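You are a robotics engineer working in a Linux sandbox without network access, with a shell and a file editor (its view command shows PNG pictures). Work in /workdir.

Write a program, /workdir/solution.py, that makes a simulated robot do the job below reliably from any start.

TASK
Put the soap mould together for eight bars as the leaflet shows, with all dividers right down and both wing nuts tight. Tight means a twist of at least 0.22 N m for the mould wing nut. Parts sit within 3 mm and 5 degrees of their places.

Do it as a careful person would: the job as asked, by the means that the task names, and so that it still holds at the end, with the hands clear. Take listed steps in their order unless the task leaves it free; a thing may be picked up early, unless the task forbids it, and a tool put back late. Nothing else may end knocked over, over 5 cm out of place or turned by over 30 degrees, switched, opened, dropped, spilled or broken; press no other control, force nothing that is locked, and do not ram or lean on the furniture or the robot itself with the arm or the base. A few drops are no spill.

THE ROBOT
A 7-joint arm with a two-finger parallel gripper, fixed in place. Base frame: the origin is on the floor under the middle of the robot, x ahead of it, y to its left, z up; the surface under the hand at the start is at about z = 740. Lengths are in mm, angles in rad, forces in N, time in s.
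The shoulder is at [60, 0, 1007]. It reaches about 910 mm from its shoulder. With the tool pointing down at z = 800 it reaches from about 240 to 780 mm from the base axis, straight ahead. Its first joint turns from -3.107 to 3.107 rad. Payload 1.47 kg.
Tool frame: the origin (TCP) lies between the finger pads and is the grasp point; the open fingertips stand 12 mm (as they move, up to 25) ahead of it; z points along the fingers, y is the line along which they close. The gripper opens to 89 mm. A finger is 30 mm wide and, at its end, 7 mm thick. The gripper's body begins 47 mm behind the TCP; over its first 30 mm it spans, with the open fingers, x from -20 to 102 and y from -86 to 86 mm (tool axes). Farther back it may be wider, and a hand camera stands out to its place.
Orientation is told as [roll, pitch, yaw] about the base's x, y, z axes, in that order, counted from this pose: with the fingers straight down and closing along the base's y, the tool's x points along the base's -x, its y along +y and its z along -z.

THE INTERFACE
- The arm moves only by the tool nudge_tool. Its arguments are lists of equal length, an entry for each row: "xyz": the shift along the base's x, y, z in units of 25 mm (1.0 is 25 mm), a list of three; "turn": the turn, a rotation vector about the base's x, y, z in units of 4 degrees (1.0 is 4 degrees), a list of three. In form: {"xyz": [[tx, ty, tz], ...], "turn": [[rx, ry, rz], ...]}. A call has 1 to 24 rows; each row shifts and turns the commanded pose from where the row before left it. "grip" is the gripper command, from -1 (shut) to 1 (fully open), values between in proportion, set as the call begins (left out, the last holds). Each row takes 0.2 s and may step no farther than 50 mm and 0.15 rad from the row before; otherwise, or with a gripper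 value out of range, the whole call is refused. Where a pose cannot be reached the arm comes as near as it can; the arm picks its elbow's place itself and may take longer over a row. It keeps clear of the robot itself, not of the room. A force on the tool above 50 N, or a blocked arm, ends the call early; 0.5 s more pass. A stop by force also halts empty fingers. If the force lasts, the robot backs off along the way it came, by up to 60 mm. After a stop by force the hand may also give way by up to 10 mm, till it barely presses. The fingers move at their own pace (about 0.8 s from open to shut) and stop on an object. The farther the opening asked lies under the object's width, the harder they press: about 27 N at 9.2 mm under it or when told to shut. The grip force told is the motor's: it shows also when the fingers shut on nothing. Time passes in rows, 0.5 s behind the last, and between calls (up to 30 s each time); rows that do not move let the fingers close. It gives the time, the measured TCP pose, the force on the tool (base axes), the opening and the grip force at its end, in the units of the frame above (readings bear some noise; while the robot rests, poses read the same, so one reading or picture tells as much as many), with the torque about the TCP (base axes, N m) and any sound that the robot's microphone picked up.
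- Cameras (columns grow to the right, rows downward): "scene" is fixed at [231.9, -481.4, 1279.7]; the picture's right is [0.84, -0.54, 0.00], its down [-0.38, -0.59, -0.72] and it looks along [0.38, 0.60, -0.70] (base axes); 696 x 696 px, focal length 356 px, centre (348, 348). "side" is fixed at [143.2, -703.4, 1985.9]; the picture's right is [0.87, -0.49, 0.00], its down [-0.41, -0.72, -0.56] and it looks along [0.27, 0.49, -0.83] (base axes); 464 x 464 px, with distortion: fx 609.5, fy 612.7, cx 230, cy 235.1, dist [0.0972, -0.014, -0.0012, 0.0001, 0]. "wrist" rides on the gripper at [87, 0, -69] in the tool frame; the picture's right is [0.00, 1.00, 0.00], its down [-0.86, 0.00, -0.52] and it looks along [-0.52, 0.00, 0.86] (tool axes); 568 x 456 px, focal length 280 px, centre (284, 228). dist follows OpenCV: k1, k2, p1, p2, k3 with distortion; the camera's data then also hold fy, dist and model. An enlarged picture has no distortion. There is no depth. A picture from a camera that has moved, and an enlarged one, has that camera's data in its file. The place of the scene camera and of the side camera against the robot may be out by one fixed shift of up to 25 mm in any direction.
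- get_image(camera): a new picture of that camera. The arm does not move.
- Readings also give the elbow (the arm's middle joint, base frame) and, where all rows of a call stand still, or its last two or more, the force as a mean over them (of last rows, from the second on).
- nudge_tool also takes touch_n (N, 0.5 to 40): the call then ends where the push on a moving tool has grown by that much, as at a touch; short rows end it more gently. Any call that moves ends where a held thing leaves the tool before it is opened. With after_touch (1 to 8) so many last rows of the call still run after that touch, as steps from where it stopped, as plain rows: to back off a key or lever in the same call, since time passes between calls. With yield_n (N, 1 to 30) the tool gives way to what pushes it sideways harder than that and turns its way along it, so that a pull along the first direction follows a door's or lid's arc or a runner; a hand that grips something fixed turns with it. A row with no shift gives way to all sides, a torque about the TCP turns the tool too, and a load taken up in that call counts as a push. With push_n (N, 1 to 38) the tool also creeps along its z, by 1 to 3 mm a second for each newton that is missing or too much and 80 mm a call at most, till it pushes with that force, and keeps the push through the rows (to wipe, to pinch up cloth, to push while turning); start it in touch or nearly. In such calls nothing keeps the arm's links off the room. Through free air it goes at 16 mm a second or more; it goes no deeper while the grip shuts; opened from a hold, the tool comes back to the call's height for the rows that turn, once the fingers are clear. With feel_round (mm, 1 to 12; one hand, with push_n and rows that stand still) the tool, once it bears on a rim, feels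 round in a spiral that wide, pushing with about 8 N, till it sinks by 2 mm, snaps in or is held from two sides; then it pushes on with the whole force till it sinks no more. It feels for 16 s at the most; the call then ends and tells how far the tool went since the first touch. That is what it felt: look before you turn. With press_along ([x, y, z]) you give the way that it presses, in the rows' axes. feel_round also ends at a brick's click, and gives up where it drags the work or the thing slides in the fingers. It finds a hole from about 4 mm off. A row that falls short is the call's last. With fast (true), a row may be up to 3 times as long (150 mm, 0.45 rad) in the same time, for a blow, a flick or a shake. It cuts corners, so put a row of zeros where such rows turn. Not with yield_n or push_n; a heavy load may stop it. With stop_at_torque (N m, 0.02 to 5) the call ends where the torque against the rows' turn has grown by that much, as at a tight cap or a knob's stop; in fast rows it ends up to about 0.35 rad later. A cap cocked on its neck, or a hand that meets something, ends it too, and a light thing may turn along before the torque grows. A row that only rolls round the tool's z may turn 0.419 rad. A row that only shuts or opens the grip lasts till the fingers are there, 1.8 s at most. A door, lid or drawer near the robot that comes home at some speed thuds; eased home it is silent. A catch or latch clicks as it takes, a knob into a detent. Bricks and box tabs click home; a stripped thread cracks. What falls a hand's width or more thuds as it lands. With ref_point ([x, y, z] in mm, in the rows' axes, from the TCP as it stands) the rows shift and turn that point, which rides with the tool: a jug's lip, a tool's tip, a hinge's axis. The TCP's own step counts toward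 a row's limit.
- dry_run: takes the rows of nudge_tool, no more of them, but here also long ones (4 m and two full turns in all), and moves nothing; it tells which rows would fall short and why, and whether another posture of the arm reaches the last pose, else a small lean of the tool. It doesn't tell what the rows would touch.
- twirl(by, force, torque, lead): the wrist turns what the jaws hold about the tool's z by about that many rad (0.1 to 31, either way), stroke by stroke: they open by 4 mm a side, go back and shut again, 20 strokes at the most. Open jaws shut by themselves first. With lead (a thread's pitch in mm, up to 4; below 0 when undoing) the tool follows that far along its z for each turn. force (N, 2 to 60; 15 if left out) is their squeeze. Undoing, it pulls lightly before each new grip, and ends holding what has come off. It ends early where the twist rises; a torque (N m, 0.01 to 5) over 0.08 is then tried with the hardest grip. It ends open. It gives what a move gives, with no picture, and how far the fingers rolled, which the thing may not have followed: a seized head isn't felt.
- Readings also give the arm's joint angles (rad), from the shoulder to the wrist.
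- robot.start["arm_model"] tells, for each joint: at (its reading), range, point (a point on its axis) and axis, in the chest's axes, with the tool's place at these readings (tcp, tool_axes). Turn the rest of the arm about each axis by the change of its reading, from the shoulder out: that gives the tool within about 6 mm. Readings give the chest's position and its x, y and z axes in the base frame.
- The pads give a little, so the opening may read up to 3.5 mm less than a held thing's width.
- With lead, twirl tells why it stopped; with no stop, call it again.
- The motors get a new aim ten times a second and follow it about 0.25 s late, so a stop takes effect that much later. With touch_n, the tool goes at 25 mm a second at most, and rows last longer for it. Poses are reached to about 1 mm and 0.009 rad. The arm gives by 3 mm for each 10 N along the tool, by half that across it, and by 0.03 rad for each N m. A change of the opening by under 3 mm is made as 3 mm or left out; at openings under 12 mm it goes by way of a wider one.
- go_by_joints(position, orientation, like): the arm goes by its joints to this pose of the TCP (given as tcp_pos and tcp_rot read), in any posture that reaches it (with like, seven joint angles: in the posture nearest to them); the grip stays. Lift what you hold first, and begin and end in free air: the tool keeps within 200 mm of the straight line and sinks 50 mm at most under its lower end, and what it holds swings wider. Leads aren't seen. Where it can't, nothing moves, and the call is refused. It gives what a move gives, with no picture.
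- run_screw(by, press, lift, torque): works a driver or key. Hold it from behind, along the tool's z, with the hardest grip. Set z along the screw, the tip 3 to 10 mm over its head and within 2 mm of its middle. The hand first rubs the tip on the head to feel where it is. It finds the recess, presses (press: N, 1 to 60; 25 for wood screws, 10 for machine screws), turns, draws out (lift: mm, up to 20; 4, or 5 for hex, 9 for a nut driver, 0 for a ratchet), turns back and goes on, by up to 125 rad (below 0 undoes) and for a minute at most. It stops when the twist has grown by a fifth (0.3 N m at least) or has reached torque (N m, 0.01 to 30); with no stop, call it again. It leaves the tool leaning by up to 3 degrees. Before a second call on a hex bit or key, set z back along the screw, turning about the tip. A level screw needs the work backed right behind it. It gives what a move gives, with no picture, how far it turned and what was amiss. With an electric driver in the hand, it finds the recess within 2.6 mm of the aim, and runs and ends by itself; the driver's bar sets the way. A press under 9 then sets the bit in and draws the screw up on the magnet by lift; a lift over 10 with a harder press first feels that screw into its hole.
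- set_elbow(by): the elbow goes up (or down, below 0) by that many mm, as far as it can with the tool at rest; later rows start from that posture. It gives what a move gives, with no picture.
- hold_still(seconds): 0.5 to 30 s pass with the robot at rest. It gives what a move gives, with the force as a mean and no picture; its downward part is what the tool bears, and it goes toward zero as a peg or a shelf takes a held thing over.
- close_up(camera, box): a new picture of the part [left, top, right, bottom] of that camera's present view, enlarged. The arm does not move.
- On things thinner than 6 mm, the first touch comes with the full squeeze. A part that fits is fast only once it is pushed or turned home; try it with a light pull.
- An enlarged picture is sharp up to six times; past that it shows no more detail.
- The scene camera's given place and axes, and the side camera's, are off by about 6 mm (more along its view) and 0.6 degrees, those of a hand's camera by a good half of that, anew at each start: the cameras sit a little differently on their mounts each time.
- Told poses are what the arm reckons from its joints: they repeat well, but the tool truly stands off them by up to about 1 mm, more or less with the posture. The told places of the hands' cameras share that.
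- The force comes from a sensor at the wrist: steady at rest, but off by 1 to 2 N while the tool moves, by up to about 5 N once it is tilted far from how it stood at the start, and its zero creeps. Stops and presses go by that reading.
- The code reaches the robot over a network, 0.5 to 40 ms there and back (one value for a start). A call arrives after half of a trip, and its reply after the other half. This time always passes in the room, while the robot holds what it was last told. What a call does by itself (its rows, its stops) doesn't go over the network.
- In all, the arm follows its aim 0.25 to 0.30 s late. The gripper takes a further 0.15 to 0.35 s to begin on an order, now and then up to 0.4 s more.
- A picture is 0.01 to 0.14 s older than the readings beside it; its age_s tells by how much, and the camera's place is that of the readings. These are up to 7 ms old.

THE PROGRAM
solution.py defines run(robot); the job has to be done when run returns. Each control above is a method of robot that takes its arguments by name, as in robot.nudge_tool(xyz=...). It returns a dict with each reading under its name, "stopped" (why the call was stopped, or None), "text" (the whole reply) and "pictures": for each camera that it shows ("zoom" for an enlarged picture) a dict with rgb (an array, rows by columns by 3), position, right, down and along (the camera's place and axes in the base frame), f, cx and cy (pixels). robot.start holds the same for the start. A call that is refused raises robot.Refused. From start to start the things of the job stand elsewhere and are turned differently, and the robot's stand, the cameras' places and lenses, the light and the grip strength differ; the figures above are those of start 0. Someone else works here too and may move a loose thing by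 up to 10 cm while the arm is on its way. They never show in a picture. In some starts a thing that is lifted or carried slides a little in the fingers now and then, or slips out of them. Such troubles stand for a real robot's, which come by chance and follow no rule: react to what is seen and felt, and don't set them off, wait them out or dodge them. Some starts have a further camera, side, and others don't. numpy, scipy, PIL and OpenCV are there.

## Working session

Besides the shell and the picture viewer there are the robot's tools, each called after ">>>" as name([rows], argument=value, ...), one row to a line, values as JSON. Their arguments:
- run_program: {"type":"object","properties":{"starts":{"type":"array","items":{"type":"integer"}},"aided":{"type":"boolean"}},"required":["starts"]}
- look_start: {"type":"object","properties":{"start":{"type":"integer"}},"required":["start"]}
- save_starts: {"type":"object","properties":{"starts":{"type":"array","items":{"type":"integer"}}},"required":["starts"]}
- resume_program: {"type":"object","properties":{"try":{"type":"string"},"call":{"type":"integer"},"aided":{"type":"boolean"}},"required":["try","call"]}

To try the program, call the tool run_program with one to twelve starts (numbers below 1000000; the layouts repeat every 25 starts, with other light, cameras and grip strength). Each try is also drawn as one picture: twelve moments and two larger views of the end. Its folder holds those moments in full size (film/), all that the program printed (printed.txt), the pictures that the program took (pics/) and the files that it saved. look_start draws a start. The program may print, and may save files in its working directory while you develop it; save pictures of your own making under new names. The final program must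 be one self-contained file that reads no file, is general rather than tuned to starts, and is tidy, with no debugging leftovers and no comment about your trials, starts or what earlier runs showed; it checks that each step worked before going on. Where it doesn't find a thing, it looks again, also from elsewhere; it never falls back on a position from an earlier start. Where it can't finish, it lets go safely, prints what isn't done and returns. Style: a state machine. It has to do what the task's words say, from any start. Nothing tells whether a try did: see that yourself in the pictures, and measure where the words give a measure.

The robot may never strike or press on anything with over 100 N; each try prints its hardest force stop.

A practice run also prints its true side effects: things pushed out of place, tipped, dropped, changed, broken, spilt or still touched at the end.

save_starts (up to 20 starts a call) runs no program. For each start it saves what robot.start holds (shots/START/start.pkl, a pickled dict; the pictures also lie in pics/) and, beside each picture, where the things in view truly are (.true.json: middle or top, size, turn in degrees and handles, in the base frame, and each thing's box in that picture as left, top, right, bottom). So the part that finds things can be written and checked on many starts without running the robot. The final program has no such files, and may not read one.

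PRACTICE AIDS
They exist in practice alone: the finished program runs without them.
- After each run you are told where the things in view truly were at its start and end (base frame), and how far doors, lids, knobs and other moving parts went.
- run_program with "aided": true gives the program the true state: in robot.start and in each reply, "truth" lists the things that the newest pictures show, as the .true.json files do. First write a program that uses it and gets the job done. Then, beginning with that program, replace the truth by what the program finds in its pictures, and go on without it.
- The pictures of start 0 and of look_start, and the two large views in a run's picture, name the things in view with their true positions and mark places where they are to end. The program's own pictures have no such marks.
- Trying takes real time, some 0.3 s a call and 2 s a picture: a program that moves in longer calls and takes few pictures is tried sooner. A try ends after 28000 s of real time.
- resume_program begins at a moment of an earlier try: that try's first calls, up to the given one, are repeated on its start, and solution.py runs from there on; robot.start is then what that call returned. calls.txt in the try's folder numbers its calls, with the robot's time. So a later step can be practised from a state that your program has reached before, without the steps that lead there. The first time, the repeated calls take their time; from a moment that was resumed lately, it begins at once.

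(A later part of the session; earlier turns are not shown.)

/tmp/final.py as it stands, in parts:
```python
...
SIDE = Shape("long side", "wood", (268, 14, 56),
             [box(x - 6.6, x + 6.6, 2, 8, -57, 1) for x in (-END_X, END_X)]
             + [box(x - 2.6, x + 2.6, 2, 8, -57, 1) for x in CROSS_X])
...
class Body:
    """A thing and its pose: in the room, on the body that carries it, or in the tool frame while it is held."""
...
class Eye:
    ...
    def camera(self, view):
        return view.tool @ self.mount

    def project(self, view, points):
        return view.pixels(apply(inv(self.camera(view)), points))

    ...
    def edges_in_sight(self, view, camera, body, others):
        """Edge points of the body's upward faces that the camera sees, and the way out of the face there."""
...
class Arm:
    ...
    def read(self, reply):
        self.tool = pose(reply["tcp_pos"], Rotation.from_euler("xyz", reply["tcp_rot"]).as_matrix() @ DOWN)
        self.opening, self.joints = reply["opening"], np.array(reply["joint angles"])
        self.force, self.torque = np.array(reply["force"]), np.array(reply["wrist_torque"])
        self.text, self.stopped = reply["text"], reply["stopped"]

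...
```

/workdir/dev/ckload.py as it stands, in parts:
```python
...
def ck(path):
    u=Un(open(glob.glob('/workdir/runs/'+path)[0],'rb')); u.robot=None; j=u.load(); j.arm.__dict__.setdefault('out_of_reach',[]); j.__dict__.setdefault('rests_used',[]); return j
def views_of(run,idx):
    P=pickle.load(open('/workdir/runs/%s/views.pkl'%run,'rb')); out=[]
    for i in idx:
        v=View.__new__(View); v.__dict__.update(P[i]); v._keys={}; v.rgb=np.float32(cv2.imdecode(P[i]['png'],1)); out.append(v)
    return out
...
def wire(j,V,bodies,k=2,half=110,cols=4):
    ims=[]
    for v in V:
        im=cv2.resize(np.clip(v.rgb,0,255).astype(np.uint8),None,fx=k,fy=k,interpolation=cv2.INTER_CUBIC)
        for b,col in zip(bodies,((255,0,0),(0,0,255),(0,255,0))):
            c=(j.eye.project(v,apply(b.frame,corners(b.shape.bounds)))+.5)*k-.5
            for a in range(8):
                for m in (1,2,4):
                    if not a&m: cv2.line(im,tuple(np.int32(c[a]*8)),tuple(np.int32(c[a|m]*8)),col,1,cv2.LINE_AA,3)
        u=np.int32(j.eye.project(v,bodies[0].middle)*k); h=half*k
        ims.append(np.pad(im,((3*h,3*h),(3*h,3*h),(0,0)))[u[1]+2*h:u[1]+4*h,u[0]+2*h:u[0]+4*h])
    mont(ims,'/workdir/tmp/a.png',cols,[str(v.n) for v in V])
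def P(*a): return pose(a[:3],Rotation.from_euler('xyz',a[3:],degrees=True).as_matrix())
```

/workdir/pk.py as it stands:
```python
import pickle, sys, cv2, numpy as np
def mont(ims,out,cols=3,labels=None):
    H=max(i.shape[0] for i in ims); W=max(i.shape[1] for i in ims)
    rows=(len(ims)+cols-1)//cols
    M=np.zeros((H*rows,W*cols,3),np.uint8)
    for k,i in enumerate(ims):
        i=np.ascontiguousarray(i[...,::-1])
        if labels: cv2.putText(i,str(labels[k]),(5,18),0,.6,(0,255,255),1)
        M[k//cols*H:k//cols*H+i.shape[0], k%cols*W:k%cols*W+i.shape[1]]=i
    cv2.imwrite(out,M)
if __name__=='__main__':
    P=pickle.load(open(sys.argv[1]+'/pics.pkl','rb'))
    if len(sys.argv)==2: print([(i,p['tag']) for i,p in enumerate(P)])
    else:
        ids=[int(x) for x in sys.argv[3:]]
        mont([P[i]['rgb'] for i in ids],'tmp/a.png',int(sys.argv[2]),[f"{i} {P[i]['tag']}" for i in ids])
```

View /workdir/runs/053_start181/film.png

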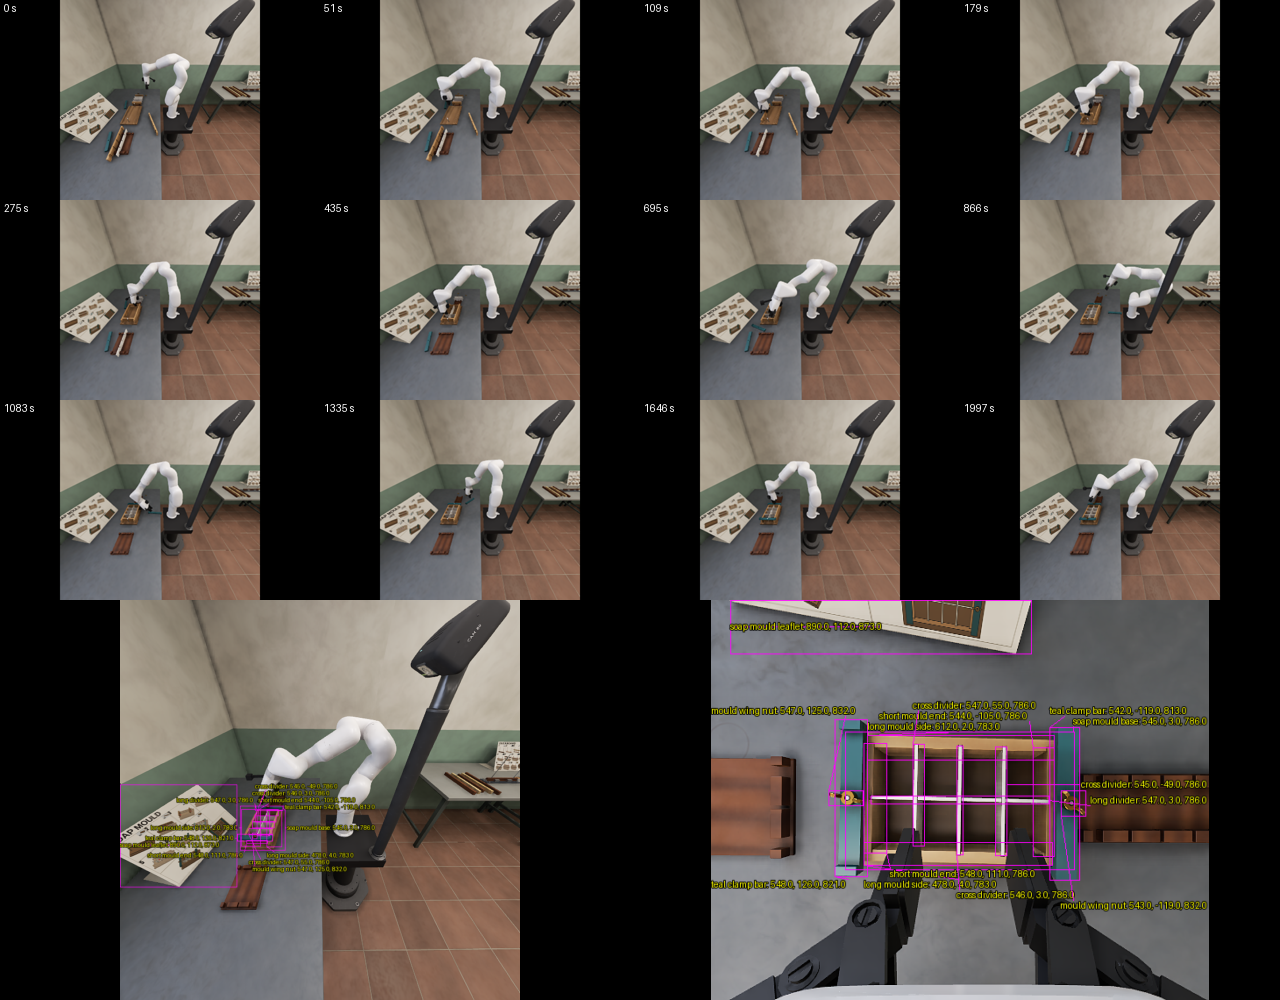

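```bash
cd /workdir; grep -n 'TABLE\b' src/b_shapes.py; W=150 ./lg runs/053_start181 | awk '/== put_down #771/{f=1} f' | grep -E '^(==|!!|DROP)|CB' | grep -v -E ' 0/0|^ rect' | cut -c1-140 | head -50; W=400 ./lg runs/053_start181 | tail -14 | cut -c1-400; ls runs/053_start181/ck_* | tr '\n' ' ' | sed 's#runs/053_start181/##g'
```

```text
== put_down #771
 fit v[154] CB* 22/63 e13 d[0.95 -0.02 0.46 0 -0.1 0.01]
 fit v[155] CB* 26/63 e13 d[1.12 -0.01 0.37 0 -0.25 0.01]
 fit v[156] CB* 29/63 e13 d[1.19 -0.02 0.38 0 -0.24 0.01]
 fit v[157] CB* 30/63 e13 d[1.18 0 0.26 0 -0.28 0.01]
 fit v[158] CB* 29/63 e13 d[1.2 0 0.02 0 -0.43 0.02]
 fit v[159] CB* 34/63 e13 d[1.2 0 0.18 0 -0.23 0.02]
 fit v[160] CB* 29/63 e13 d[1.23 -0.01 0.25 0 -0.23 0.01]
== inspect #790
 best v[161, 162] CB 239/288 e21 [356.75 -267.11 751.19 | -20.64 0.10 -130.69] d[-0.13 -0.66 -8.81 -20.64 -0.14 1.31]
== choose #800
== slide #800
!! Setback: a clamp bar has no room round it for the fingers
== inspect #808
 best v[163, 164] CB 253/288 e26 [333.25 -248.80 751.59 | 0.62 0.30 -129.80] d[-0.18 -2.4 -0.47 21.25 0.04 0.91]
== choose #816
== approach #816 CB c4.8 [351.27 154.93 760.00 | 0.00 0.00 28.00]
 best v[165] CB 133/144 e13 [333.33 -248.68 751.53 | 0.62 0.23 -129.80] d[-0.15 -0.01 -0.06 0 -0.07 0.]
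== take #820
== put_down #824
 fit v[166] CB* 99/112 e13 d[-0.09 0.13 0.49 0 -0.02 0.09]
 fit v[167] CB* 92/113 e11 d[-0.11 0.03 -0.53 0 -0.17 0.03]
 fit v[168] CB* 85/113 e10 d[-0.07 0.02 -0.75 0 0.35 -0.01]
 fit v[169] CB* 82/112 e8 d[0.22 0.03 0.05 0 0.39 -0.]
 fit v[170] CB* 80/112 e7 d[0.33 0.03 -0.04 0 -0.55 0.]
== inspect #839
 best v[171, 172] CB 240/288 e20 [352.04 155.62 752.31 | 2.49 0.14 27.90] d[1. 0.25 -7.69 2.49 0.14 -0.1]
== choose #846
== approach #846 CB c4.8 [357.16 267.65 760.00 | 0.00 0.00 42.00]
 best v[173] CB 134/144 e13 [351.24 155.22 751.53 | 2.64 -0.30 27.87] d[-0.89 -0.01 -0.78 0.14 -0.44 -0.01]
== take #850
== put_down #854
 fit v[174] CB* 82/114 e7 d[-0.03 0.16 -1.02 0 -0.23 0.1]
 fit v[175] CB* 87/115 e12 d[-0.51 0.04 -2.84 0 -0.35 0.02]
 fit v[176] CB* 88/115 e13 d[-0.44 0.03 -2.38 0 -0.62 0.03]
== inspect #866
 best v[177, 178] CB 234/288 e20 [359.36 267.82 752.94 | 1.20 -0.04 42.28] d[1.75 -1.35 -7.06 1.2 -0.04 0.28]
== choose #873
== approach #873 CB c0.0 seat
 best v[179] CB 135/144 e13 [358.35 266.61 751.31 | -1.32 0.40 -137.86] d[1.56 0.25 -1.63 -0.12 0.36 -0.13]
== take #877
== carry #881
 fit v[180] CB* 84/112 e9 d[-0.4 -0.12 -0.14 0 -0.58 0.11]
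 fit v[181] CB* 83/112 e11 d[-0.47 -0.12 0.33 0 -0.24 0.11]
== thread_bar #886
== sink #890
== choose #896
== study_nut #896
!! Setback: a wing nut is not where it was
== search #903
!! The mould is together.
a long side [-0.59 -0.38 0.28 | 0.25 0.01 -0.03]
a long side [0.72 0.58 0.30 | 0.23 0.02 -0.07]
a short end [1.74 -0.28 -0.28 | -0.12 -0.01 0.16]
a short end [-1.73 -0.26 -0.11 | 0.49 0.02 -0.11]
the long divider [-1.02 -1.61 0.44 | 0.02 -0.02 -0.08]
a cross divider [-0.58 -0.12 0.21 | 0.03 0.02 0.36]
a cross divider [-1.75 -0.09 0.25 | 0.03 0.01 0.22]
a cross divider [-1.32 -0.18 0.18 | -0.03 0.00 0.05]
a clamp bar [0.46 0.26 -0.14 | -0.06 0.00 0.38]
a clamp bar [0.05 -0.55 -0.03 | -0.01 0.00 -0.15]
a wing nut [-0.00 0.00 0.00 | 0.01 0.03 -69.39]
a wing nut [0.00 0.00 0.00 | 0.02 -0.10 -32.73]
cpu 256.88654478999996 MB 365
ck_1051_choose.pkl ck_1051_study_nut.pkl ck_1078_recover.pkl ck_107_choose.pkl ck_1082_search.pkl ck_1101_choose.pkl ck_1101_study_nut.pkl ck_1128_choose.pkl ck_1128_study_nut.pkl ck_1148_carry_nut.pkl ck_1159_screw.pkl ck_116_carry.pkl ck_1235_choose.pkl ck_155_choose.pkl ck_164_carry.pkl ck_201_choose.pkl ck_209_carry.pkl ck_246_choose.pkl ck_255_carry.pkl ck_295_choose.pkl ck_303_carry.pkl ck_345_choose.pkl ck_353_carry.pkl ck_39_choose.pkl ck_424_choose.pkl ck_432_carry.pkl ck_437_recover.pkl ck_441_search.pkl ck_454_choose.pkl ck_462_carry.pkl ck_482_choose.pkl ck_498_recover.pkl ck_49_carry.pkl ck_502_search.pkl ck_570_choose.pkl ck_570_search.pkl ck_633_choose.pkl ck_637_choose.pkl ck_672_choose.pkl ck_703_choose.pkl ck_719_choose.pkl ck_734_choose.pkl ck_749_choose.pkl ck_74_choose.pkl ck_763_choose.pkl ck_800_choose.pkl ck_816_choose.pkl ck_82_carry.pkl ck_846_choose.pkl ck_873_choose.pkl ck_881_carry.pkl ck_896_choose.pkl ck_896_study_nut.pkl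 ck_903_search.pkl ck_918_choose.pkl ck_918_study_nut.pkl ck_943_choose.pkl ck_943_study_nut.pkl ck_962_carry_nut.pkl ck_972_screw.pkl 
```

```bash
cd /workdir; W=150 ./lg runs/053_start179 | grep -E '^(==|!!|DROP)' | grep -v -E 'choose|take|inspect|put_down' | cut -c1-100 | head -70; W=150 ./lg runs/053_start179 | grep -E '^ best.*LS' | tail -8
```

```text
== survey #0
== approach #36 LS c0.0 seat
== carry #45
!! Setback: the part has left the fingers
== recover #46
== search #50
== approach #63 LS c0.0 seat
== carry #72
!! Setback: the part has left the fingers
== recover #73
== search #77
== approach #90 LS c7.3 [334.48 442.24 874.00 | 169.00 90.00 0.00]
== approach #121 LS c6.1 seat
== carry #130
== touch_off #138
== reset_grip #140
!! Setback: the long side has to be gripped anew
!! Setback: a long side is not where it was
== search #157
== approach #173 LS c0.0 seat
== carry #182
== touch_off #187
== enter #194
== sink #200
== slide #206
!! Setback: a long side has no room round it for the fingers
== approach #222 LS c4.7 [334.48 442.24 874.00 | 11.00 -90.00 0.00]
== approach #226 LS c4.7 [334.48 442.24 874.00 | 11.00 -90.00 0.00]
== approach #230 LS c4.7 [334.48 442.24 874.00 | 11.00 -90.00 0.00]
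== approach #234 LS c4.7 [334.48 442.24 874.00 | 11.00 -90.00 0.00]
== approach #238 LS c4.7 [334.48 442.24 874.00 | 11.00 -90.00 0.00]
== approach #242 LS c4.7 [334.48 442.24 874.00 | 11.00 -90.00 0.00]
== approach #246 LS c4.7 [334.48 442.24 874.00 | 11.00 -90.00 0.00]
== approach #250 LS c4.7 [334.48 442.24 874.00 | 11.00 -90.00 0.00]
== approach #254 LS c4.7 [334.48 442.24 874.00 | 11.00 -90.00 0.00]
== approach #258 LS c4.7 [334.48 442.24 874.00 | 11.00 -90.00 0.00]
== approach #263 LS c4.7 [334.48 442.24 874.00 | 11.00 -90.00 0.00]
== approach #267 LS c4.7 [334.48 442.24 874.00 | 11.00 -90.00 0.00]
== approach #271 LS c4.7 [334.48 442.24 874.00 | 11.00 -90.00 0.00]
== approach #275 LS c4.7 [334.48 442.24 874.00 | 11.00 -90.00 0.00]
== approach #279 LS c4.7 [334.48 442.24 874.00 | 11.00 -90.00 0.00]
== approach #283 LS c4.7 [334.48 442.24 874.00 | 11.00 -90.00 0.00]
== approach #287 LS c4.7 [334.48 442.24 874.00 | 11.00 -90.00 0.00]
== approach #291 LS c4.7 [334.48 442.24 874.00 | 11.00 -90.00 0.00]
== approach #295 LS c4.7 [334.48 442.24 874.00 | 11.00 -90.00 0.00]
== approach #299 LS c4.7 [334.48 442.24 874.00 | 11.00 -90.00 0.00]
== approach #303 LS c4.7 [334.48 442.24 874.00 | 11.00 -90.00 0.00]
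== approach #307 LS c4.7 [334.48 442.24 874.00 | 11.00 -90.00 0.00]
== approach #311 LS c4.7 [334.48 442.24 874.00 | 11.00 -90.00 0.00]
== approach #315 LS c4.7 [334.48 442.24 874.00 | 11.00 -90.00 0.00]
== approach #319 LS c4.7 [334.48 442.24 874.00 | 11.00 -90.00 0.00]
== approach #323 LS c4.7 [334.48 442.24 874.00 | 11.00 -90.00 0.00]
== approach #327 LS c4.7 [334.48 442.24 874.00 | 11.00 -90.00 0.00]
== approach #331 LS c4.7 [334.48 442.24 874.00 | 11.00 -90.00 0.00]
== approach #335 LS c4.7 [334.48 442.24 874.00 | 11.00 -90.00 0.00]
== approach #339 LS c4.7 [334.48 442.24 874.00 | 11.00 -90.00 0.00]
== approach #343 LS c4.7 [334.48 442.24 874.00 | 11.00 -90.00 0.00]
== approach #347 LS c4.7 [334.48 442.24 874.00 | 11.00 -90.00 0.00]
== approach #351 LS c4.7 [334.48 442.24 874.00 | 11.00 -90.00 0.00]
== approach #355 LS c4.7 [334.48 442.24 874.00 | 11.00 -90.00 0.00]
== approach #359 LS c4.7 [334.48 442.24 874.00 | 11.00 -90.00 0.00]
== approach #363 LS c4.7 [334.48 442.24 874.00 | 11.00 -90.00 0.00]
== approach #367 LS c4.7 [334.48 442.24 874.00 | 11.00 -90.00 0.00]
== approach #371 LS c4.7 [334.48 442.24 874.00 | 11.00 -90.00 0.00]
== approach #375 LS c4.7 [334.48 442.24 874.00 | 11.00 -90.00 0.00]
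== approach #379 LS c4.7 [334.48 442.24 874.00 | 11.00 -90.00 0.00]
== approach #383 LS c4.7 [334.48 442.24 874.00 | 11.00 -90.00 0.00]
== approach #387 LS c4.7 [334.48 442.24 874.00 | 11.00 -90.00 0.00]
== approach #391 LS c4.7 [334.48 442.24 874.00 | 11.00 -90.00 0.00]
== approach #395 LS c4.7 [334.48 442.24 874.00 | 11.00 -90.00 0.00]
 best v[237] LS 152/175 e0 [619.70 295.83 770.47 | -90.12 -0.02 -79.30] d[0 0 0.04 0 0.02 -0.03]
 best v[237] LS 162/169 e10 [617.39 308.09 770.47 | -90.16 -0.05 -79.29] d[-12.48 0 0.01 -0.04 -0.01 -0.03]
 best v[238] LS 150/175 e0 [617.53 308.12 770.47 | -90.15 -0.08 -79.24] d[0 0 0.14 0 -0.05 -0.03]
 best v[238] LS 167/175 e17 [619.88 295.72 770.48 | -90.15 -0.09 -79.24] d[12.62 0 0 0 0. -0.]
 best v[239] LS 152/175 e0 [619.97 295.74 770.48 | -90.15 -0.06 -79.29] d[0 0 0.09 0 0.05 0.03]
 best v[239] LS 161/169 e9 [617.79 307.28 770.47 | -90.16 -0.06 -79.29] d[-11.75 0 0 -0.01 0 -0.]
 best v[240] LS 150/175 e0 [617.61 307.25 770.47 | -90.16 -0.01 -79.28] d[0 0 -0.19 0 -0.02 0.05]
 best v[240] LS 169/175 e17 [619.76 295.88 770.47 | -90.14 0.01 -79.28] d[11.57 0 0 0.02 0 0.02]
```

```bash
cd /workdir; cat src/f_plan.py
```

```text
# ---------------------------------------------------------------- planning grasps

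TABLE = Body(Shape("table", "grey", (30, 30, 30)), pose((0, 0, TABLE_Z)))
TABLE.shape.solids = box(-2000, 2000, -2000, 2000, -100, 0)[None]
REACH_MARGIN = 10.0
STANDOFF = 55.0
STEEPEST_LEAN = 66 * DEG


@dataclass(eq=False)
class Seat:
    """A place in the mould, in the frame of the base; a part meets it `entry` mm before it is home."""
    name: str
    shape: Shape
    pose: np.ndarray
    entry: float
    part: Body = None


def mould_seats():
    """The seats in the order of the leaflet."""
    quarter, bar_top = math.pi / 2, WALL_HEIGHT + BAR_THICKNESS
    return ([Seat("a long side", SIDE, flat_pose(0, y, WALL_HEIGHT, yaw), GROOVE_DEPTH)
             for y, yaw in ((-GROOVE_Y, 0), (GROOVE_Y, math.pi))]
            + [Seat("a short end", END, flat_pose(x, 0, WALL_HEIGHT, yaw), WALL_HEIGHT)
               for x, yaw in ((-END_X, -quarter), (END_X, quarter))]
            + [Seat("the long divider", LONG_DIVIDER, flat_pose(0, 0, WALL_HEIGHT), WALL_HEIGHT)]
            + [Seat("a cross divider", CROSS_DIVIDER, flat_pose(x, 0, WALL_HEIGHT, quarter), WALL_HEIGHT)
               for x in CROSS_X]
            + [Seat("a clamp bar", BAR, flat_pose(x, 0, bar_top, quarter), STUD_HEIGHT - WALL_HEIGHT)
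               for x in (-STUD_X, STUD_X)]
            + [Seat("a wing nut", NUT, flat_pose(x, 0, bar_top), STUD_HEIGHT - bar_top) for x in (-STUD_X, STUD_X)])


def separation(frame, solids, other_frame, other_solids):
    """A lower bound on the distance between two sets of boxes; below zero where they overlap."""
    own, other = frame[:3, :3].T, other_frame[:3, :3].T
    crossed = np.cross(own[:, None], other[None]).reshape(-1, 3)
    axes = np.r_[own, other, unit(crossed[norm(crossed) > 0.05])]
    (middle, half), (other_middle, other_half) = (
        (apply(f, boxes.mean(axis=1)) @ axes.T, (boxes[:, 1] - boxes[:, 0]) / 2 @ np.abs(axes @ f[:3, :3]).T)
        for f, boxes in ((frame, solids), (other_frame, other_solids)))
    return (np.abs(middle[:, None] - other_middle) - half[:, None] - other_half).max(axis=2).min()


def clearance(frame, solids, bodies):
    return min((separation(frame, solids, body.frame, body.shape.solids) for body in bodies), default=math.inf)


def hand_clearance(tool, opening, bodies):
    return clearance(tool, np.r_[finger_boxes(opening), HAND_BOXES], bodies)


def strain(arm, tool, rise):
    """How awkward it is to work at each pose, behind it and `rise` mm above it; infinite where the arm cannot."""
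    lean, (bend, twist) = np.arctan2(norm(tool[..., :2, 2]), -tool[..., 2, 2]), arm.wrist(tool)
    spare = np.min([arm.spare_reach(tool), arm.spare_reach(shift(z=rise) @ tool),
                    arm.spare_reach(tool @ shift(z=-STANDOFF)) + 6], axis=0)
    twist = np.abs(twist)
    cost = (np.maximum(30 - spare, 0) / 10 + np.maximum(twist - 2.6, 0) * 12 + 0.1 * twist
            + np.maximum(0.4 - bend, 0) * 12 + np.maximum(lean - 48 * DEG, 0) / (4 * DEG)
            + np.maximum(EASY_STRETCH - arm.stretch(tool @ shift(z=-STANDOFF)), 0) / 8)
    for missed in arm.out_of_reach:
        off = tool - missed
        cost = cost + 15 * (norm(off[..., :2, 3]) < 60) * (norm(norm(off[..., :3, :3])) < 0.6)
    possible = (lean < STEEPEST_LEAN) & (spare > REACH_MARGIN) & (bend > LEAST_BEND) & (twist < MOST_TWIST)
    return np.where(possible, cost, math.inf)[()]


def cheapest(options, surcharge):
    """Of (cost, option) pairs the option that is cheapest once a surcharge, dear to work out, is added."""
    best = math.inf, None
    for cost, option in sorted(options, key=lambda pair: pair[0]):
        if cost >= best[0]:
            break
        best = min(best, (cost + surcharge(option), option), key=lambda pair: pair[0])
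    return best[1]


@dataclass(eq=False)
class Grasp:
    """The tool's pose in the part's frame as the fingers close, and once they have drawn the part square.

    The part is thought of as turned by `symmetry` first. Only some grasps can bring it into a seat.
    """
    closing: np.ndarray
    holding: np.ndarray
    width: float
    play: float
    depth: float
    cost: float
    symmetry: np.ndarray
    for_seating: bool = False

    @property
    def opening(self):
        return self.width + 2 * self.play

    def crowding(self, tool, around):
        """The cost of what is near the hand at this pose of the tool, on its way there and as the fingers close."""
        room = hand_clearance(tool, self.opening, around)
        for back, opening in ((STANDOFF, self.opening), (0, self.width + 1)):
            if room > 1:
                room = min(room, hand_clearance(tool @ shift(z=-back), opening, around))
        return max(0.0, 5 - room) / 2 if room > 1 else math.inf


def grasp_from_above(width, offset, depth, yaw, pitch, roll, play, cost):
    tip = (offset, 0, 15.5 * abs(math.sin(pitch)) - depth)
    closing, holding = (pose(tip, tool_axes(yaw, pitch, lean)) @ shift(z=-fingertip_reach(width)) for lean in (roll, 0))
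    cost += abs(pitch) / (6 * DEG) + abs(roll) / (4 * DEG) + (7 - play) / 2
    return Grasp(closing, holding, width, play, depth, cost, np.eye(4))


@functools.cache
def seating_grasps(shape):
    """Ways to hold a part by its faces so that it can go into the mould with an end or a notch in the camera's view.

    The offsets count away from the camera's side.
    """
    offsets = {SIDE: (0, -25, 25, -50, 50, -75, 75), LONG_DIVIDER: (-20, -35, 0, 25, -60, 50),
               BAR: (0, -20, 20, -40, 40)}.get(shape, (22, 17, 28, 11, -24, -32))
    depths = (11, 16) if shape is BAR else (28, 21)
    rolls = (0, -8, 8, -16, 16) if shape is BAR else (0,)
    grasps = [grasp_from_above(shape.size[1], -offset * math.cos(yaw), depth, yaw, pitch * DEG, roll * DEG, play,
                               0.7 * rank + 3 * (depth != depths[0]))
              for (rank, offset), depth, yaw, pitch, roll, play in itertools.product(
                  enumerate(offsets), depths, (0, math.pi), (0, 8, -8, 16, -16, 24, 32, 40, 48), rolls, (7, 3.5))]
    return [replace(grasp, symmetry=turn, for_seating=True) for grasp in grasps for turn in symmetries(shape)]


@functools.cache
def shifting_grasps(shape):
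    """Ways to hold a part from any of its four long faces, only to set it down in another way; deep ones are best."""
    result = []
    for quarters in range(4):
        stance = turned_over(shape, EX, quarters * math.pi / 2)
        length, width, height = np.abs(stance[:3, :3] @ shape.size)
        top = stance @ shift(*shape.middle + EZ * height / 2)
        if shape is BAR and quarters % 2:
            top, width = shift(z=(width - BAR_THICKNESS) / 2) @ top, BAR_THICKNESS
        depths = (26, 14) if height > 30 else (max(height + 7, 16), height - 1.2, max(height / 2, 7))
        for offset, yaw, pitch, depth, play in itertools.product(
                (0, -0.15, 0.15, -0.3, 0.3), (0, math.pi), (0, -12, 12, -28, 28, -45, 45), depths, (7, 3.5)):
            grasp = grasp_from_above(width, offset * length, depth, yaw, pitch * DEG, 0, play,
                                     abs(offset) * length / 15 + np.interp(depth, (3, 13, 21), (10, 2.5, 0)))
            result.append(replace(grasp, closing=top @ grasp.closing, holding=top @ grasp.holding))
    return [grasp for grasp in result if separation(grasp.closing, HAND_BOXES, np.eye(4), shape.hull) > 3]


@dataclass(eq=False)
class Plan:
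    """Takes the part with this grasp into a seat, or else through some poses to rest."""
    part: Body
    grasp: Grasp
    seat: Seat = None
    rest: list = None
    regrips: int = 0


def table_spots(arm, things):
    """Places within easy reach and not far beyond the racks, which stand well inside the table's edges."""
    sideways = [thing.middle[1] for thing in things if thing.shape in (BASE, LONG_RACK, SHORT_RACK)]
    spots = [np.r_[arm.shoulder[:2] + distance * np.array([math.cos(bearing), math.sin(bearing)]), TABLE_Z]
             for bearing in np.arange(-56, 57, 7) * DEG for distance in (330, 400, 470, 540, 610)]
    return [spot for spot in spots if spot[0] > 340 and min(sideways) - 200 < spot[1] < max(sideways) + 200]


def free_spots(arm, things, count):
    """The places that have the most room round them."""
    relief = Relief(things)
    room = ndimage.distance_transform_edt(relief.heights <= TABLE_Z + 1) * relief.CELL
    return sorted(table_spots(arm, things), key=lambda spot: -room[tuple(relief.cell_of(spot))])[:count]


def resting(frame, shape, level):
    """The pose raised or lowered until the shape rests on the level."""
    return shift(z=level - apply(frame, corners(shape.bounds))[:, 2].min()) @ frame


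def plan_standing(arm, shape, grasp, things):
    """The tool's pose that stands a held board on a free spot near by."""
    around, options = [thing for thing in things if thing is not TABLE], []
    for spot, yaw in itertools.product(free_spots(arm, things, 14), np.arange(12) * math.pi / 6):
        rest = resting(flat_pose(*spot, yaw), shape, TABLE_Z)
        tool, room = rest @ grasp.holding, clearance(rest, shape.solids, around)
        options.append((strain(arm, tool, 100) + max(0.0, 40 - room) / 2 + gap(tool, arm.aim)[0] / 150
                        + abs(arm.heading(tool) - arm.heading(arm.aim)), tool))
    tool = cheapest(options, lambda option: grasp.crowding(option, around))
    if tool is None:
        raise Trouble("there is no room to stand the %s on the table" % shape.name)
    return tool


def propping(shape, slot, width):
    """Poses in which a divider, set into a wide slot, leans more and more until the pegs hold it."""
    half = shape.size[1] / 2
    most = math.atan((width - 1.65 * half) / PEG_HEIGHT)
    for lean in np.linspace(most / 2, most, 10):
        yield slot @ shift(y=PEG_HEIGHT / 2 * math.tan(lean), z=half * math.sin(lean)) @ spin(EX * lean)


def rests(arm, shape, things):
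    """Free ways to leave a part, each with its cost and its poses: upright, on end or flat.

    A divider is too thin to stand, so it is propped in a wide slot of a rack: on end at a row of pegs, or upright.
    """
    quarter, to_middle = math.pi / 2, shift(*-shape.middle)
    attitudes = [(spin(EX * side * quarter), 0) for side in (-1, 1)]
    if shape not in DIVIDERS:
        attitudes += [(spin(EY * side * quarter), 3) for side in (-1, 1)] + [(np.eye(4), 0)]
    others = [thing for thing in things if thing is not TABLE]
    for (rank, spot), (attitude, cost), yaw in itertools.product(
            enumerate(free_spots(arm, things, 10)), attitudes, np.arange(8) * math.pi / 4):
        frame = resting(flat_pose(*spot, arm.bearing(spot) + yaw) @ attitude @ to_middle, shape, TABLE_Z)
        if clearance(frame, shape.bounds[None], others) > 25:
            yield cost + rank / 4, [frame]
    racks = [thing for thing in others if thing.shape in WIDE_SLOTS and shape in DIVIDERS]
    for rack, row, side, lean, edge in itertools.product(racks, (-1, 0, 1), (-1, 1), (0, 2), (0, 2)):
        x, y, width = WIDE_SLOTS[rack.shape]
        slot = rack.pose @ flat_pose(row * x, side * y, 0, lean * quarter)
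        for end in (-1, 1) if row else (0,) * int(shape.size[0] > 2 * x + 30):
            stance = shift(z=shape.size[0 if end else 2] / 2) @ spin(EZ * edge * quarter) @ spin(EY * end * quarter)
            frames = [foot @ stance @ to_middle for foot in propping(shape, slot, width)]
            if min(clearance(frames[k], shape.bounds[None], set(others) - {rack}) for k in (0, -1)) > 12:
                yield 3 + (15 - width) / 2, frames


class Planner:
    """Finds the easiest series of moves that brings a part into a seat, by way of rests where it is taken anew.

    `costs` tells what each grasp costs at each stop: the parts as they lie, then the rests, then the seats.
    What crowds the hand is dear to work out, and is added only for the moves that come into question.
    """
    MOVE_COST = 10.0

    def __init__(self, arm, base, parts, seats, things, grasps, stops=()):
        self.arm, self.parts, self.seats, self.things, self.grasps = arm, parts, seats, things, grasps
        self.rests = [frames for _, frames in stops]
        self.fees = np.r_[[math.inf] * len(parts), [cost + self.MOVE_COST for cost, _ in stops], [0.0] * len(seats)]
        closing, holding, turns = (np.array([getattr(grasp, name) for grasp in grasps])
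                                   for name in ("closing", "holding", "symmetry"))
        self.tools = ([(part.frame, turns @ closing) for part in parts]
                      + [(frames[-1], turned) for turned in [turns @ holding] for frames in self.rests]
                      + [(shift(z=1.5) @ base.pose @ seat.pose, holding) for seat in seats])
        hands = np.array([np.r_[finger_boxes(grasp.width), HAND_BOXES] for grasp in grasps])
        middles, halves = hands.mean(axis=2), (hands[:, :, 1] - hands[:, :, 0]) / 2
        self.costs = np.full((len(self.tools), len(grasps)), math.inf, np.float32)
        rises = [40] * (len(parts) + len(stops)) + [seat.entry + 10 for seat in seats]
        firsts = ([None] * len(parts) + [frames[0] if frames[1:] else None for frames in self.rests]
                  + [None] * len(seats))
        for costs, (frame, held), rise, first in zip(self.costs, self.tools, rises, firsts):
            up = frame[2] @ held
            lowest = up[:, 3] + np.min(dot(middles, up[:, None, :3]) - dot(halves, np.abs(up[:, None, :3])), axis=1)
            open_to = (lowest > TABLE_Z + 1) & (up[:, 2] < -math.cos(STEEPEST_LEAN))
            costs[open_to] = np.max([strain(arm, at @ held[open_to], rise)
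                                     for at in (frame, first) if at is not None], axis=0)
        self.costs[-len(seats):, [not grasp.for_seating for grasp in grasps]] = math.inf
        self.checked = np.zeros(self.costs.shape, bool)

    def shun(self, tools):
        """Makes it dear to take a part with the tool near to one of these poses."""
        for (costs, (frame, held)), tool in itertools.product(zip(self.costs, self.tools[:len(self.parts)]), tools):
            off = inv(tool) @ frame @ held
            costs += 8 * (norm(off[:, :3, 3]) < 12) * (np.abs(off[:, 1, 1]) > 0.9)

    def keep_hold(self):
        """Starts from the last grasp, with which the hand holds the part already."""
        self.costs[0], self.checked[0] = math.inf, True
        self.costs[0, -1] = 0

    def check(self, stop, grasp):
        """Adds the cost of crowding; gives what it has added."""
        if self.checked[stop, grasp]:
            return 0.0
        frame, held = self.tools[stop]
        moved = self.parts if len(self.parts) == 1 else self.parts[stop:stop + 1]
        extra = self.grasps[grasp].crowding(frame @ held[grasp], set(self.things) - {TABLE, *moved})
        self.costs[stop, grasp] += extra
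        self.checked[stop, grasp] = True
        return extra

    def series(self):
        """The cheapest moves as far as the costs are known, as (stop, grasp, next stop); empty if there are none."""
        seated = np.arange(len(self.costs)) >= len(self.costs) - len(self.seats)
        left, own, moves = np.where(seated, 0, math.inf), np.float32([grasp.cost for grasp in self.grasps]), []
        for _ in range(4 if self.rests else 1):
            setting = self.costs + np.float32(left + self.fees)[:, None]
            taking = self.costs + (own + setting.min(axis=0))
            left = np.where(seated, 0, taking.min(axis=1))
        first = setting[:-len(self.seats)] if self.rests else setting
        taking[:len(self.parts)] = self.costs[:len(self.parts)] + own + first.min(axis=0)
        stop = taking[:len(self.parts)].min(axis=1).argmin()
        while not seated[stop] and taking[stop].min() < math.inf:
            grasp = taking[stop].argmin()
            moves.append((stop, grasp, (setting if moves else first)[:, grasp].argmin()))
            stop = moves[-1][2]
        return moves

    def first_move(self):
        """The plan for the first move of the best series, or None."""
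        if self.rests:
            for grasp in np.flatnonzero(self.costs[0] < math.inf):
                self.check(0, grasp)
        for _ in range(300 if self.rests else self.costs.size):
            moves = self.series()
            if not moves:
                break
            extra = sum(self.check(stop, grasp) for start, grasp, end in moves for stop in (start, end))
            if extra <= (2 if self.rests else 0):
                start, grasp, end = moves[0]
                plan = Plan(self.parts[start], self.grasps[grasp])
                if len(moves) > 1:
                    rest = self.rests[end - len(self.parts)]
                    return replace(plan, rest=[frame @ plan.grasp.symmetry for frame in rest])
                return replace(plan, seat=self.seats[end - len(self.costs)])
        return None


def plan_seating(arm, base, parts, seats, things, shunned=()):
    """The easiest way to bring one of the parts straight into one of the seats, or None."""
    planner = Planner(arm, base, parts, seats, things, seating_grasps(seats[0].shape))
    planner.shun(shunned)
    return planner.first_move()


def plan_shifting(arm, base, part, seats, things, shunned=(), used=(), held=None):
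    """A way to set the part down so that it can be seated in the end, or None; it may be `held` already.

    A rest is dearer for each time that it has been `used` for this step.
    """
    shape, around = part.shape, [thing for thing in things if thing is not part]
    grasps = seating_grasps(shape) + shifting_grasps(shape)
    grasps += [replace(held, symmetry=np.eye(4), for_seating=False)] if held else []
    stops = [(cost + 4 * sum(norm(apply(frames[-1], shape.middle) - place) < 10 for place in used), frames)
             for cost, frames in rests(arm, shape, around)]
    planner = Planner(arm, base, [part], seats, around, grasps, stops)
    planner.shun(shunned)
    if held:
        planner.keep_hold()
    return planner.first_move()


@dataclass(eq=False)
class Slide:
    """Moves a part through level shifts, with the shut fingertips pressed on it at this pose of the tool."""
    part: Body
    tool: np.ndarray
    way: list


def fingertips_on(spot, axes):
    """The tool's pose at which the shut fingertips, turned by `axes`, come down on the spot."""
    tool = pose(spot - fingertip_reach(0) * axes[:, 2], axes)
    return shift(z=spot[2] - apply(tool, corners(finger_boxes(0)[0]))[:, 2].min()) @ tool


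def shortest_ways(tolls, start):
    """Over a grid with a toll for each cell: the length of the best way to each cell, and a function for its cells."""
    strides = norm(np.moveaxis(np.mgrid[-1:2, -1:2], 0, -1))
    lengths = np.full(tolls.shape, math.inf)
    lengths[start] = 0
    for _ in range(len(tolls)):
        lengths = np.minimum(lengths, ndimage.grey_erosion(lengths, structure=-strides) + tolls)
    padded = np.pad(lengths, 1, constant_values=math.inf)

    def way_to(cell):
        if cell == start:
            return []
        near = padded[cell[0]:cell[0] + 3, cell[1]:cell[1] + 3] + np.where(strides, strides, math.inf)
        return way_to(tuple(np.add(cell, np.unravel_index(near.argmin(), (3, 3))) - 1)) + [cell]
    return lengths, way_to


def plan_sliding(arm, part, things, used):
    """The slide that gives the hand the most room round the part, away from the places `used` before; or None."""
    around, spots = [thing for thing in things if thing not in (part, TABLE)], np.array(table_spots(arm, things))
    points = apply(part.frame, np.concatenate(NUT_PIECES) if part.shape is NUT else skin(part.shape.bounds[None], 8))
    top = np.r_[part.middle[:2], points[norm((points - part.middle)[:, :2]) < 16, 2].max()]
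    relief, level = Relief(around), points[:, 2].min()
    room = np.min([ndimage.distance_transform_edt(relief.heights < level + height) * relief.CELL - berth
                   for height, berth in ((6, 0), (45, 40))], axis=0)
    shifts, here = np.moveaxis(np.mgrid[-240:241:6, -240:241:6, 0:1], 0, -1), (40, 40)
    cells = tuple(np.moveaxis(relief.cell_of(points + shifts), -1, 0))
    buried = np.sum(ndimage.minimum_filter(relief.heights, 3)[cells] > points[:, 2] + 4, axis=-1)
    gaps = np.minimum(room[cells], 30)
    outside = np.maximum(norm((top + shifts - spots)[..., :2]).min(axis=-1) - 45, 0)
    passable = (buried <= buried[here]) & (outside <= outside[here] + 50)
    tolls = np.where(passable, (30 - gaps.min(axis=-1)) / 100, math.inf)
    tolls += np.mean(relief.heights[cells] > points[:, 2] + 4, axis=-1) * 20
    lengths, way_to = shortest_ways(tolls, here)
    costs = (lengths / 6 + outside / 2 - gaps.min(axis=-1) - gaps.mean(axis=-1)
             + 15 * np.sum(norm((top + shifts - np.array(used))[..., :2]) < 30, axis=-1))
    costs[here] = math.inf
    ends = [tuple(cell) for cell in np.argwhere((costs == ndimage.minimum_filter(costs, 5)) & (costs < math.inf))]

    def awkwardness(tool):
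        return strain(arm, tool, 30) if hand_clearance(tool, 0, around) > 1 else math.inf

    tools = []
    for heading, pitch, aside in itertools.product(np.arange(-150, 151, 30) * DEG, (0, -20, 20, 40), (0, -9, 9)):
        axes = tool_axes(arm.bearing(top) + heading, pitch * DEG)
        tool = fingertips_on(top + aside * unit(axes[:, 0] * (1, 1, 0)), axes)
        tools.append((abs(aside) / 4 + abs(pitch) / 10 + awkwardness(tool), tool))
    options = [(cost + costs[end], Slide(part, tool, [shifts[cell][0] for cell in way_to(end)]))
               for end in ends for cost, tool in sorted(tools, key=lambda pair: pair[0])[:15]]
    return cheapest(options, lambda slide: max(awkwardness(shift(*step) @ slide.tool) for step in slide.way[::-3]))
```

```bash
cd /workdir; ls runs/053_start179/ck_* | sed 's#.*/##' | sort -t_ -k2 -n | tail -3; cat > /tmp/t1.py <<'E'
exec(open('/workdir/dev/ckload.py').read())
j=ck('053_start179/ck_222_choose.pkl'); V=views_of('053_start179',[237,238])
b=Body(SIDE,P(619.8,295.8,770.47,-90.12,0,-79.3))
ims=[]
for v in V:
    im=v.rgb.astype(np.uint8).copy()
    for p in j.eye.project(v,j.eye.edges_in_sight(v,j.eye.camera(v),b,[t for t in j.things if t.shape is not SIDE])[0]): cv2.circle(im,tuple(np.int32(p*8)),8,(255,0,0),-1,cv2.LINE_AA,3)
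    ims.append(im)
mont(ims,'/workdir/tmp/a.png',2)
E
python3 /tmp/t1.py;  W=150 ./lg runs/053_start179 | awk '/== slide #206/{f=1} f' | head -40 | grep -E 'best|==|!!'; W=150 ./lg runs/053_start179 | awk '/== search #157/{f=1} f' | grep 'best.* LS' | head -22 | tail -8
```

```text
ck_1001_choose.pkl
ck_1005_choose.pkl
ck_1009_choose.pkl
== slide #206
!! Setback: a long side has no room round it for the fingers
== inspect #214
 best v[43, 44] LS 360/360 e50 [619.56 295.55 769.85 | -90.60 -0.16 -79.31] d[-8.4 0.58 -3.75 0.57 -11.14 -0.45]
== choose #222
== approach #222 LS c4.7 [334.48 442.24 874.00 | 11.00 -90.00 0.00]
 best v[45] LS 152/175 e0 [619.84 295.61 769.85 | -90.60 0.00 -79.37] d[0 0 0.29 0 0.06 0.16]
 best v[45] LS 162/169 e10 [617.74 306.75 769.84 | -90.60 0.06 -79.37] d[-11.34 0.01 0 0 0 0.05]
== choose #226
== approach #226 LS c4.7 [334.48 442.24 874.00 | 11.00 -90.00 0.00]
 best v[46] LS 150/175 e0 [617.63 306.73 769.84 | -90.60 -0.00 -79.32] d[0 0 -0.11 0 -0.05 -0.06]
 best v[46] LS 169/175 e17 [619.64 296.15 769.85 | -90.49 -0.00 -79.31] d[10.77 -0.01 0.01 0.11 0 0.]
== choose #230
== approach #230 LS c4.7 [334.48 442.24 874.00 | 11.00 -90.00 0.00]
 best v[47] LS 152/175 e0 [619.83 296.19 769.85 | -90.49 0.04 -79.31] d[0. 0 0.19 0 -0.01 0.04]
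 best v[47] LS 159/169 e7 [617.73 307.31 769.84 | -90.47 0.07 -79.31] d[-11.31 0.01 0 0.03 0 0.03]
== choose #234
 best v[35, 36, 37, 38] LS 701/707 e130 [510.43 -131.24 807.27 | -9.02 -4.70 30.31] d[-1. -0.01 -1.43 -0.16 -13.19 -178.9]
 best v[35, 36, 37, 38] LS 449/743 e62 [510.06 -129.37 740.46 | 179.06 -0.01 -149.33] d[-1.42 -0.97 -47.66 -179.07 -2.24 2.75]
 best v[35, 36, 37, 38] LS 20/46 e20 [452.32 -110.99 881.04 | -41.86 88.07 -126.84] d[-0.39 -0.37 -55.16 177.13 0.12 -0.55]
 best v[35, 36, 37, 38] LS 24/51 e24 [490.68 -85.93 874.52 | 135.62 -88.35 73.24] d[-0.81 -0.04 -55.81 -0.05 180. -1.93]
 best v[35, 36, 37, 38] LS 25/48 e25 [475.73 -166.44 882.09 | -26.66 88.19 -175.81] d[-4.03 -0.65 -0.53 2.33 -0.43 0.28]
 best v[35, 36, 37, 38] LS 39/251 e36 [415.04 -63.31 868.78 | -74.66 61.28 131.27] d[-2.68 3.13 -54.94 177.67 0.86 1.96]
 best v[35, 36, 37, 38] LS 32/79 e32 [454.31 -56.36 831.72 | 139.87 55.74 157.06] d[3.17 1.53 -57.3 -177.76 1.1 -0.02]
 best v[35, 36, 37, 38] LS 44/256 e33 [463.99 -41.29 835.32 | -125.75 -56.11 -34.82] d[1. 1.81 -55.02 -0.44 179.56 -0.81]
```

View /workdir/tmp/a.png

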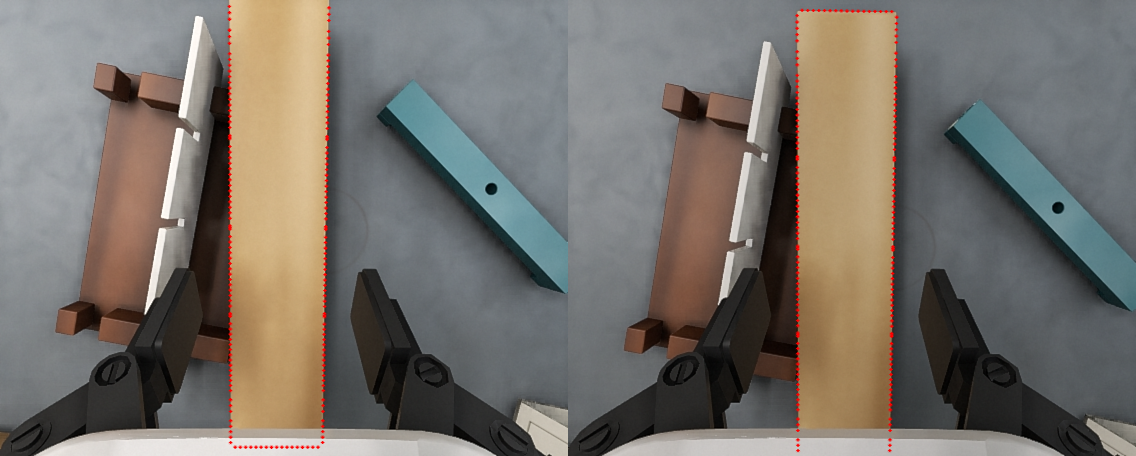

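```bash
cd /workdir; grep -n 'TABLE\b' src/*.py | grep -v 'ON_TABLE' | cut -c1-170; grep -n -A12 '^HAND_BOXES' src/*.py; grep -n -A16 '^def hidden' src/*.py;  grep -n -A16 '^def first_hit' src/*.py
```

```text
src/f_plan.py:3:TABLE = Body(Shape("table", "grey", (30, 30, 30)), pose((0, 0, TABLE_Z)))
src/f_plan.py:4:TABLE.shape.solids = box(-2000, 2000, -2000, 2000, -100, 0)[None]
src/f_plan.py:183:    around, options = [thing for thing in things if thing is not TABLE], []
src/f_plan.py:212:    others = [thing for thing in things if thing is not TABLE]
src/f_plan.py:278:        extra = self.grasps[grasp].crowding(frame @ held[grasp], set(self.things) - {TABLE, *moved})
src/f_plan.py:377:    around, spots = [thing for thing in things if thing not in (part, TABLE)], np.array(table_spots(arm, things))
src/f_plan_nut.py:51:    around, options = [thing for thing in things if thing not in (nut, TABLE)], []
src/f_plan_nut.py:66:    around = [thing for thing in things if thing not in (nut, TABLE)]
src/g_bench.py:37:        self.base, self.fixtures, self.loose, self.seats = None, [TABLE], [], mould_seats()
src/g_bench.py:63:        return [thing for thing in self.things if thing is not TABLE and thing not in bodies]
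src/g_bench.py:190:        return clearance(part.frame, part.shape.solids, [TABLE] + self.boards + alike) > -5
src/g_bench.py:207:        known = [thing for thing in self.fixtures + self.loose if thing is not TABLE]
src/b_shapes.py:142:HAND_BOXES = np.array([box(-25, 25, -52, 52, -90, -47), box(-37, 37, -52, 52, -150, -90),
src/b_shapes.py-143-                       box(-56, -30, -16, 16, -117, -80), box(37, 80, -6, 6, -125, -90),
src/b_shapes.py-144-                       box(74, 108, -15, 15, -97, -64), box(-42, 42, -52, 52, -300, -150)])
src/b_shapes.py-145-
src/b_shapes.py-146-
src/c_fit.py:77:def hidden(points, eye, frame, solids):
src/c_fit.py-78-    return first_hit(eye, points - eye, frame, solids) < 1
src/c_fit.py-79-
src/c_fit.py-80-
src/c_fit.py-81-def sample(image, pixels):
src/c_fit.py-82-    pixels = np.float32(pixels)
src/c_fit.py-83-    return cv2.remap(image, pixels[..., 0], pixels[..., 1], cv2.INTER_LINEAR, borderMode=cv2.BORDER_REPLICATE)
src/c_fit.py-84-
src/c_fit.py-85-
src/c_fit.py-86-def nudged(frame, change):
src/c_fit.py-87-    return frame @ pose(change[:3], rot(change[3:]))
src/c_fit.py-88-
src/c_fit.py-89-
src/c_fit.py-90-def change_between(frame, other):
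src/c_fit.py-91-    step = inv(frame) @ other
src/c_fit.py-92-    return np.r_[step[:3, 3], rot_vector(step[:3, :3])]
src/c_fit.py-93-
src/c_fit.py:69:def first_hit(starts, rays, frame, solids):
src/c_fit.py-70-    """After how many of its own lengths each ray meets one of the boxes, which are given in `frame`."""
src/c_fit.py-71-    starts, rays = apply(inv(frame), starts)[..., None, None, :], (rays @ frame[:3, :3])[..., None, None, :]
src/c_fit.py-72-    cuts = (solids - starts) / np.where(np.abs(rays) < 1e-9, 1e-9, rays)
src/c_fit.py-73-    enter, leave = cuts.min(axis=-2).max(axis=-1), cuts.max(axis=-2).min(axis=-1)
src/c_fit.py-74-    return np.where((enter < leave) & (leave > 0), enter, np.inf).min(axis=-1)
src/c_fit.py-75-
src/c_fit.py-76-
src/c_fit.py-77-def hidden(points, eye, frame, solids):
src/c_fit.py-78-    return first_hit(eye, points - eye, frame, solids) < 1
src/c_fit.py-79-
src/c_fit.py-80-
src/c_fit.py-81-def sample(image, pixels):
src/c_fit.py-82-    pixels = np.float32(pixels)
src/c_fit.py-83-    return cv2.remap(image, pixels[..., 0], pixels[..., 1], cv2.INTER_LINEAR, borderMode=cv2.BORDER_REPLICATE)
src/c_fit.py-84-
src/c_fit.py-85-
```

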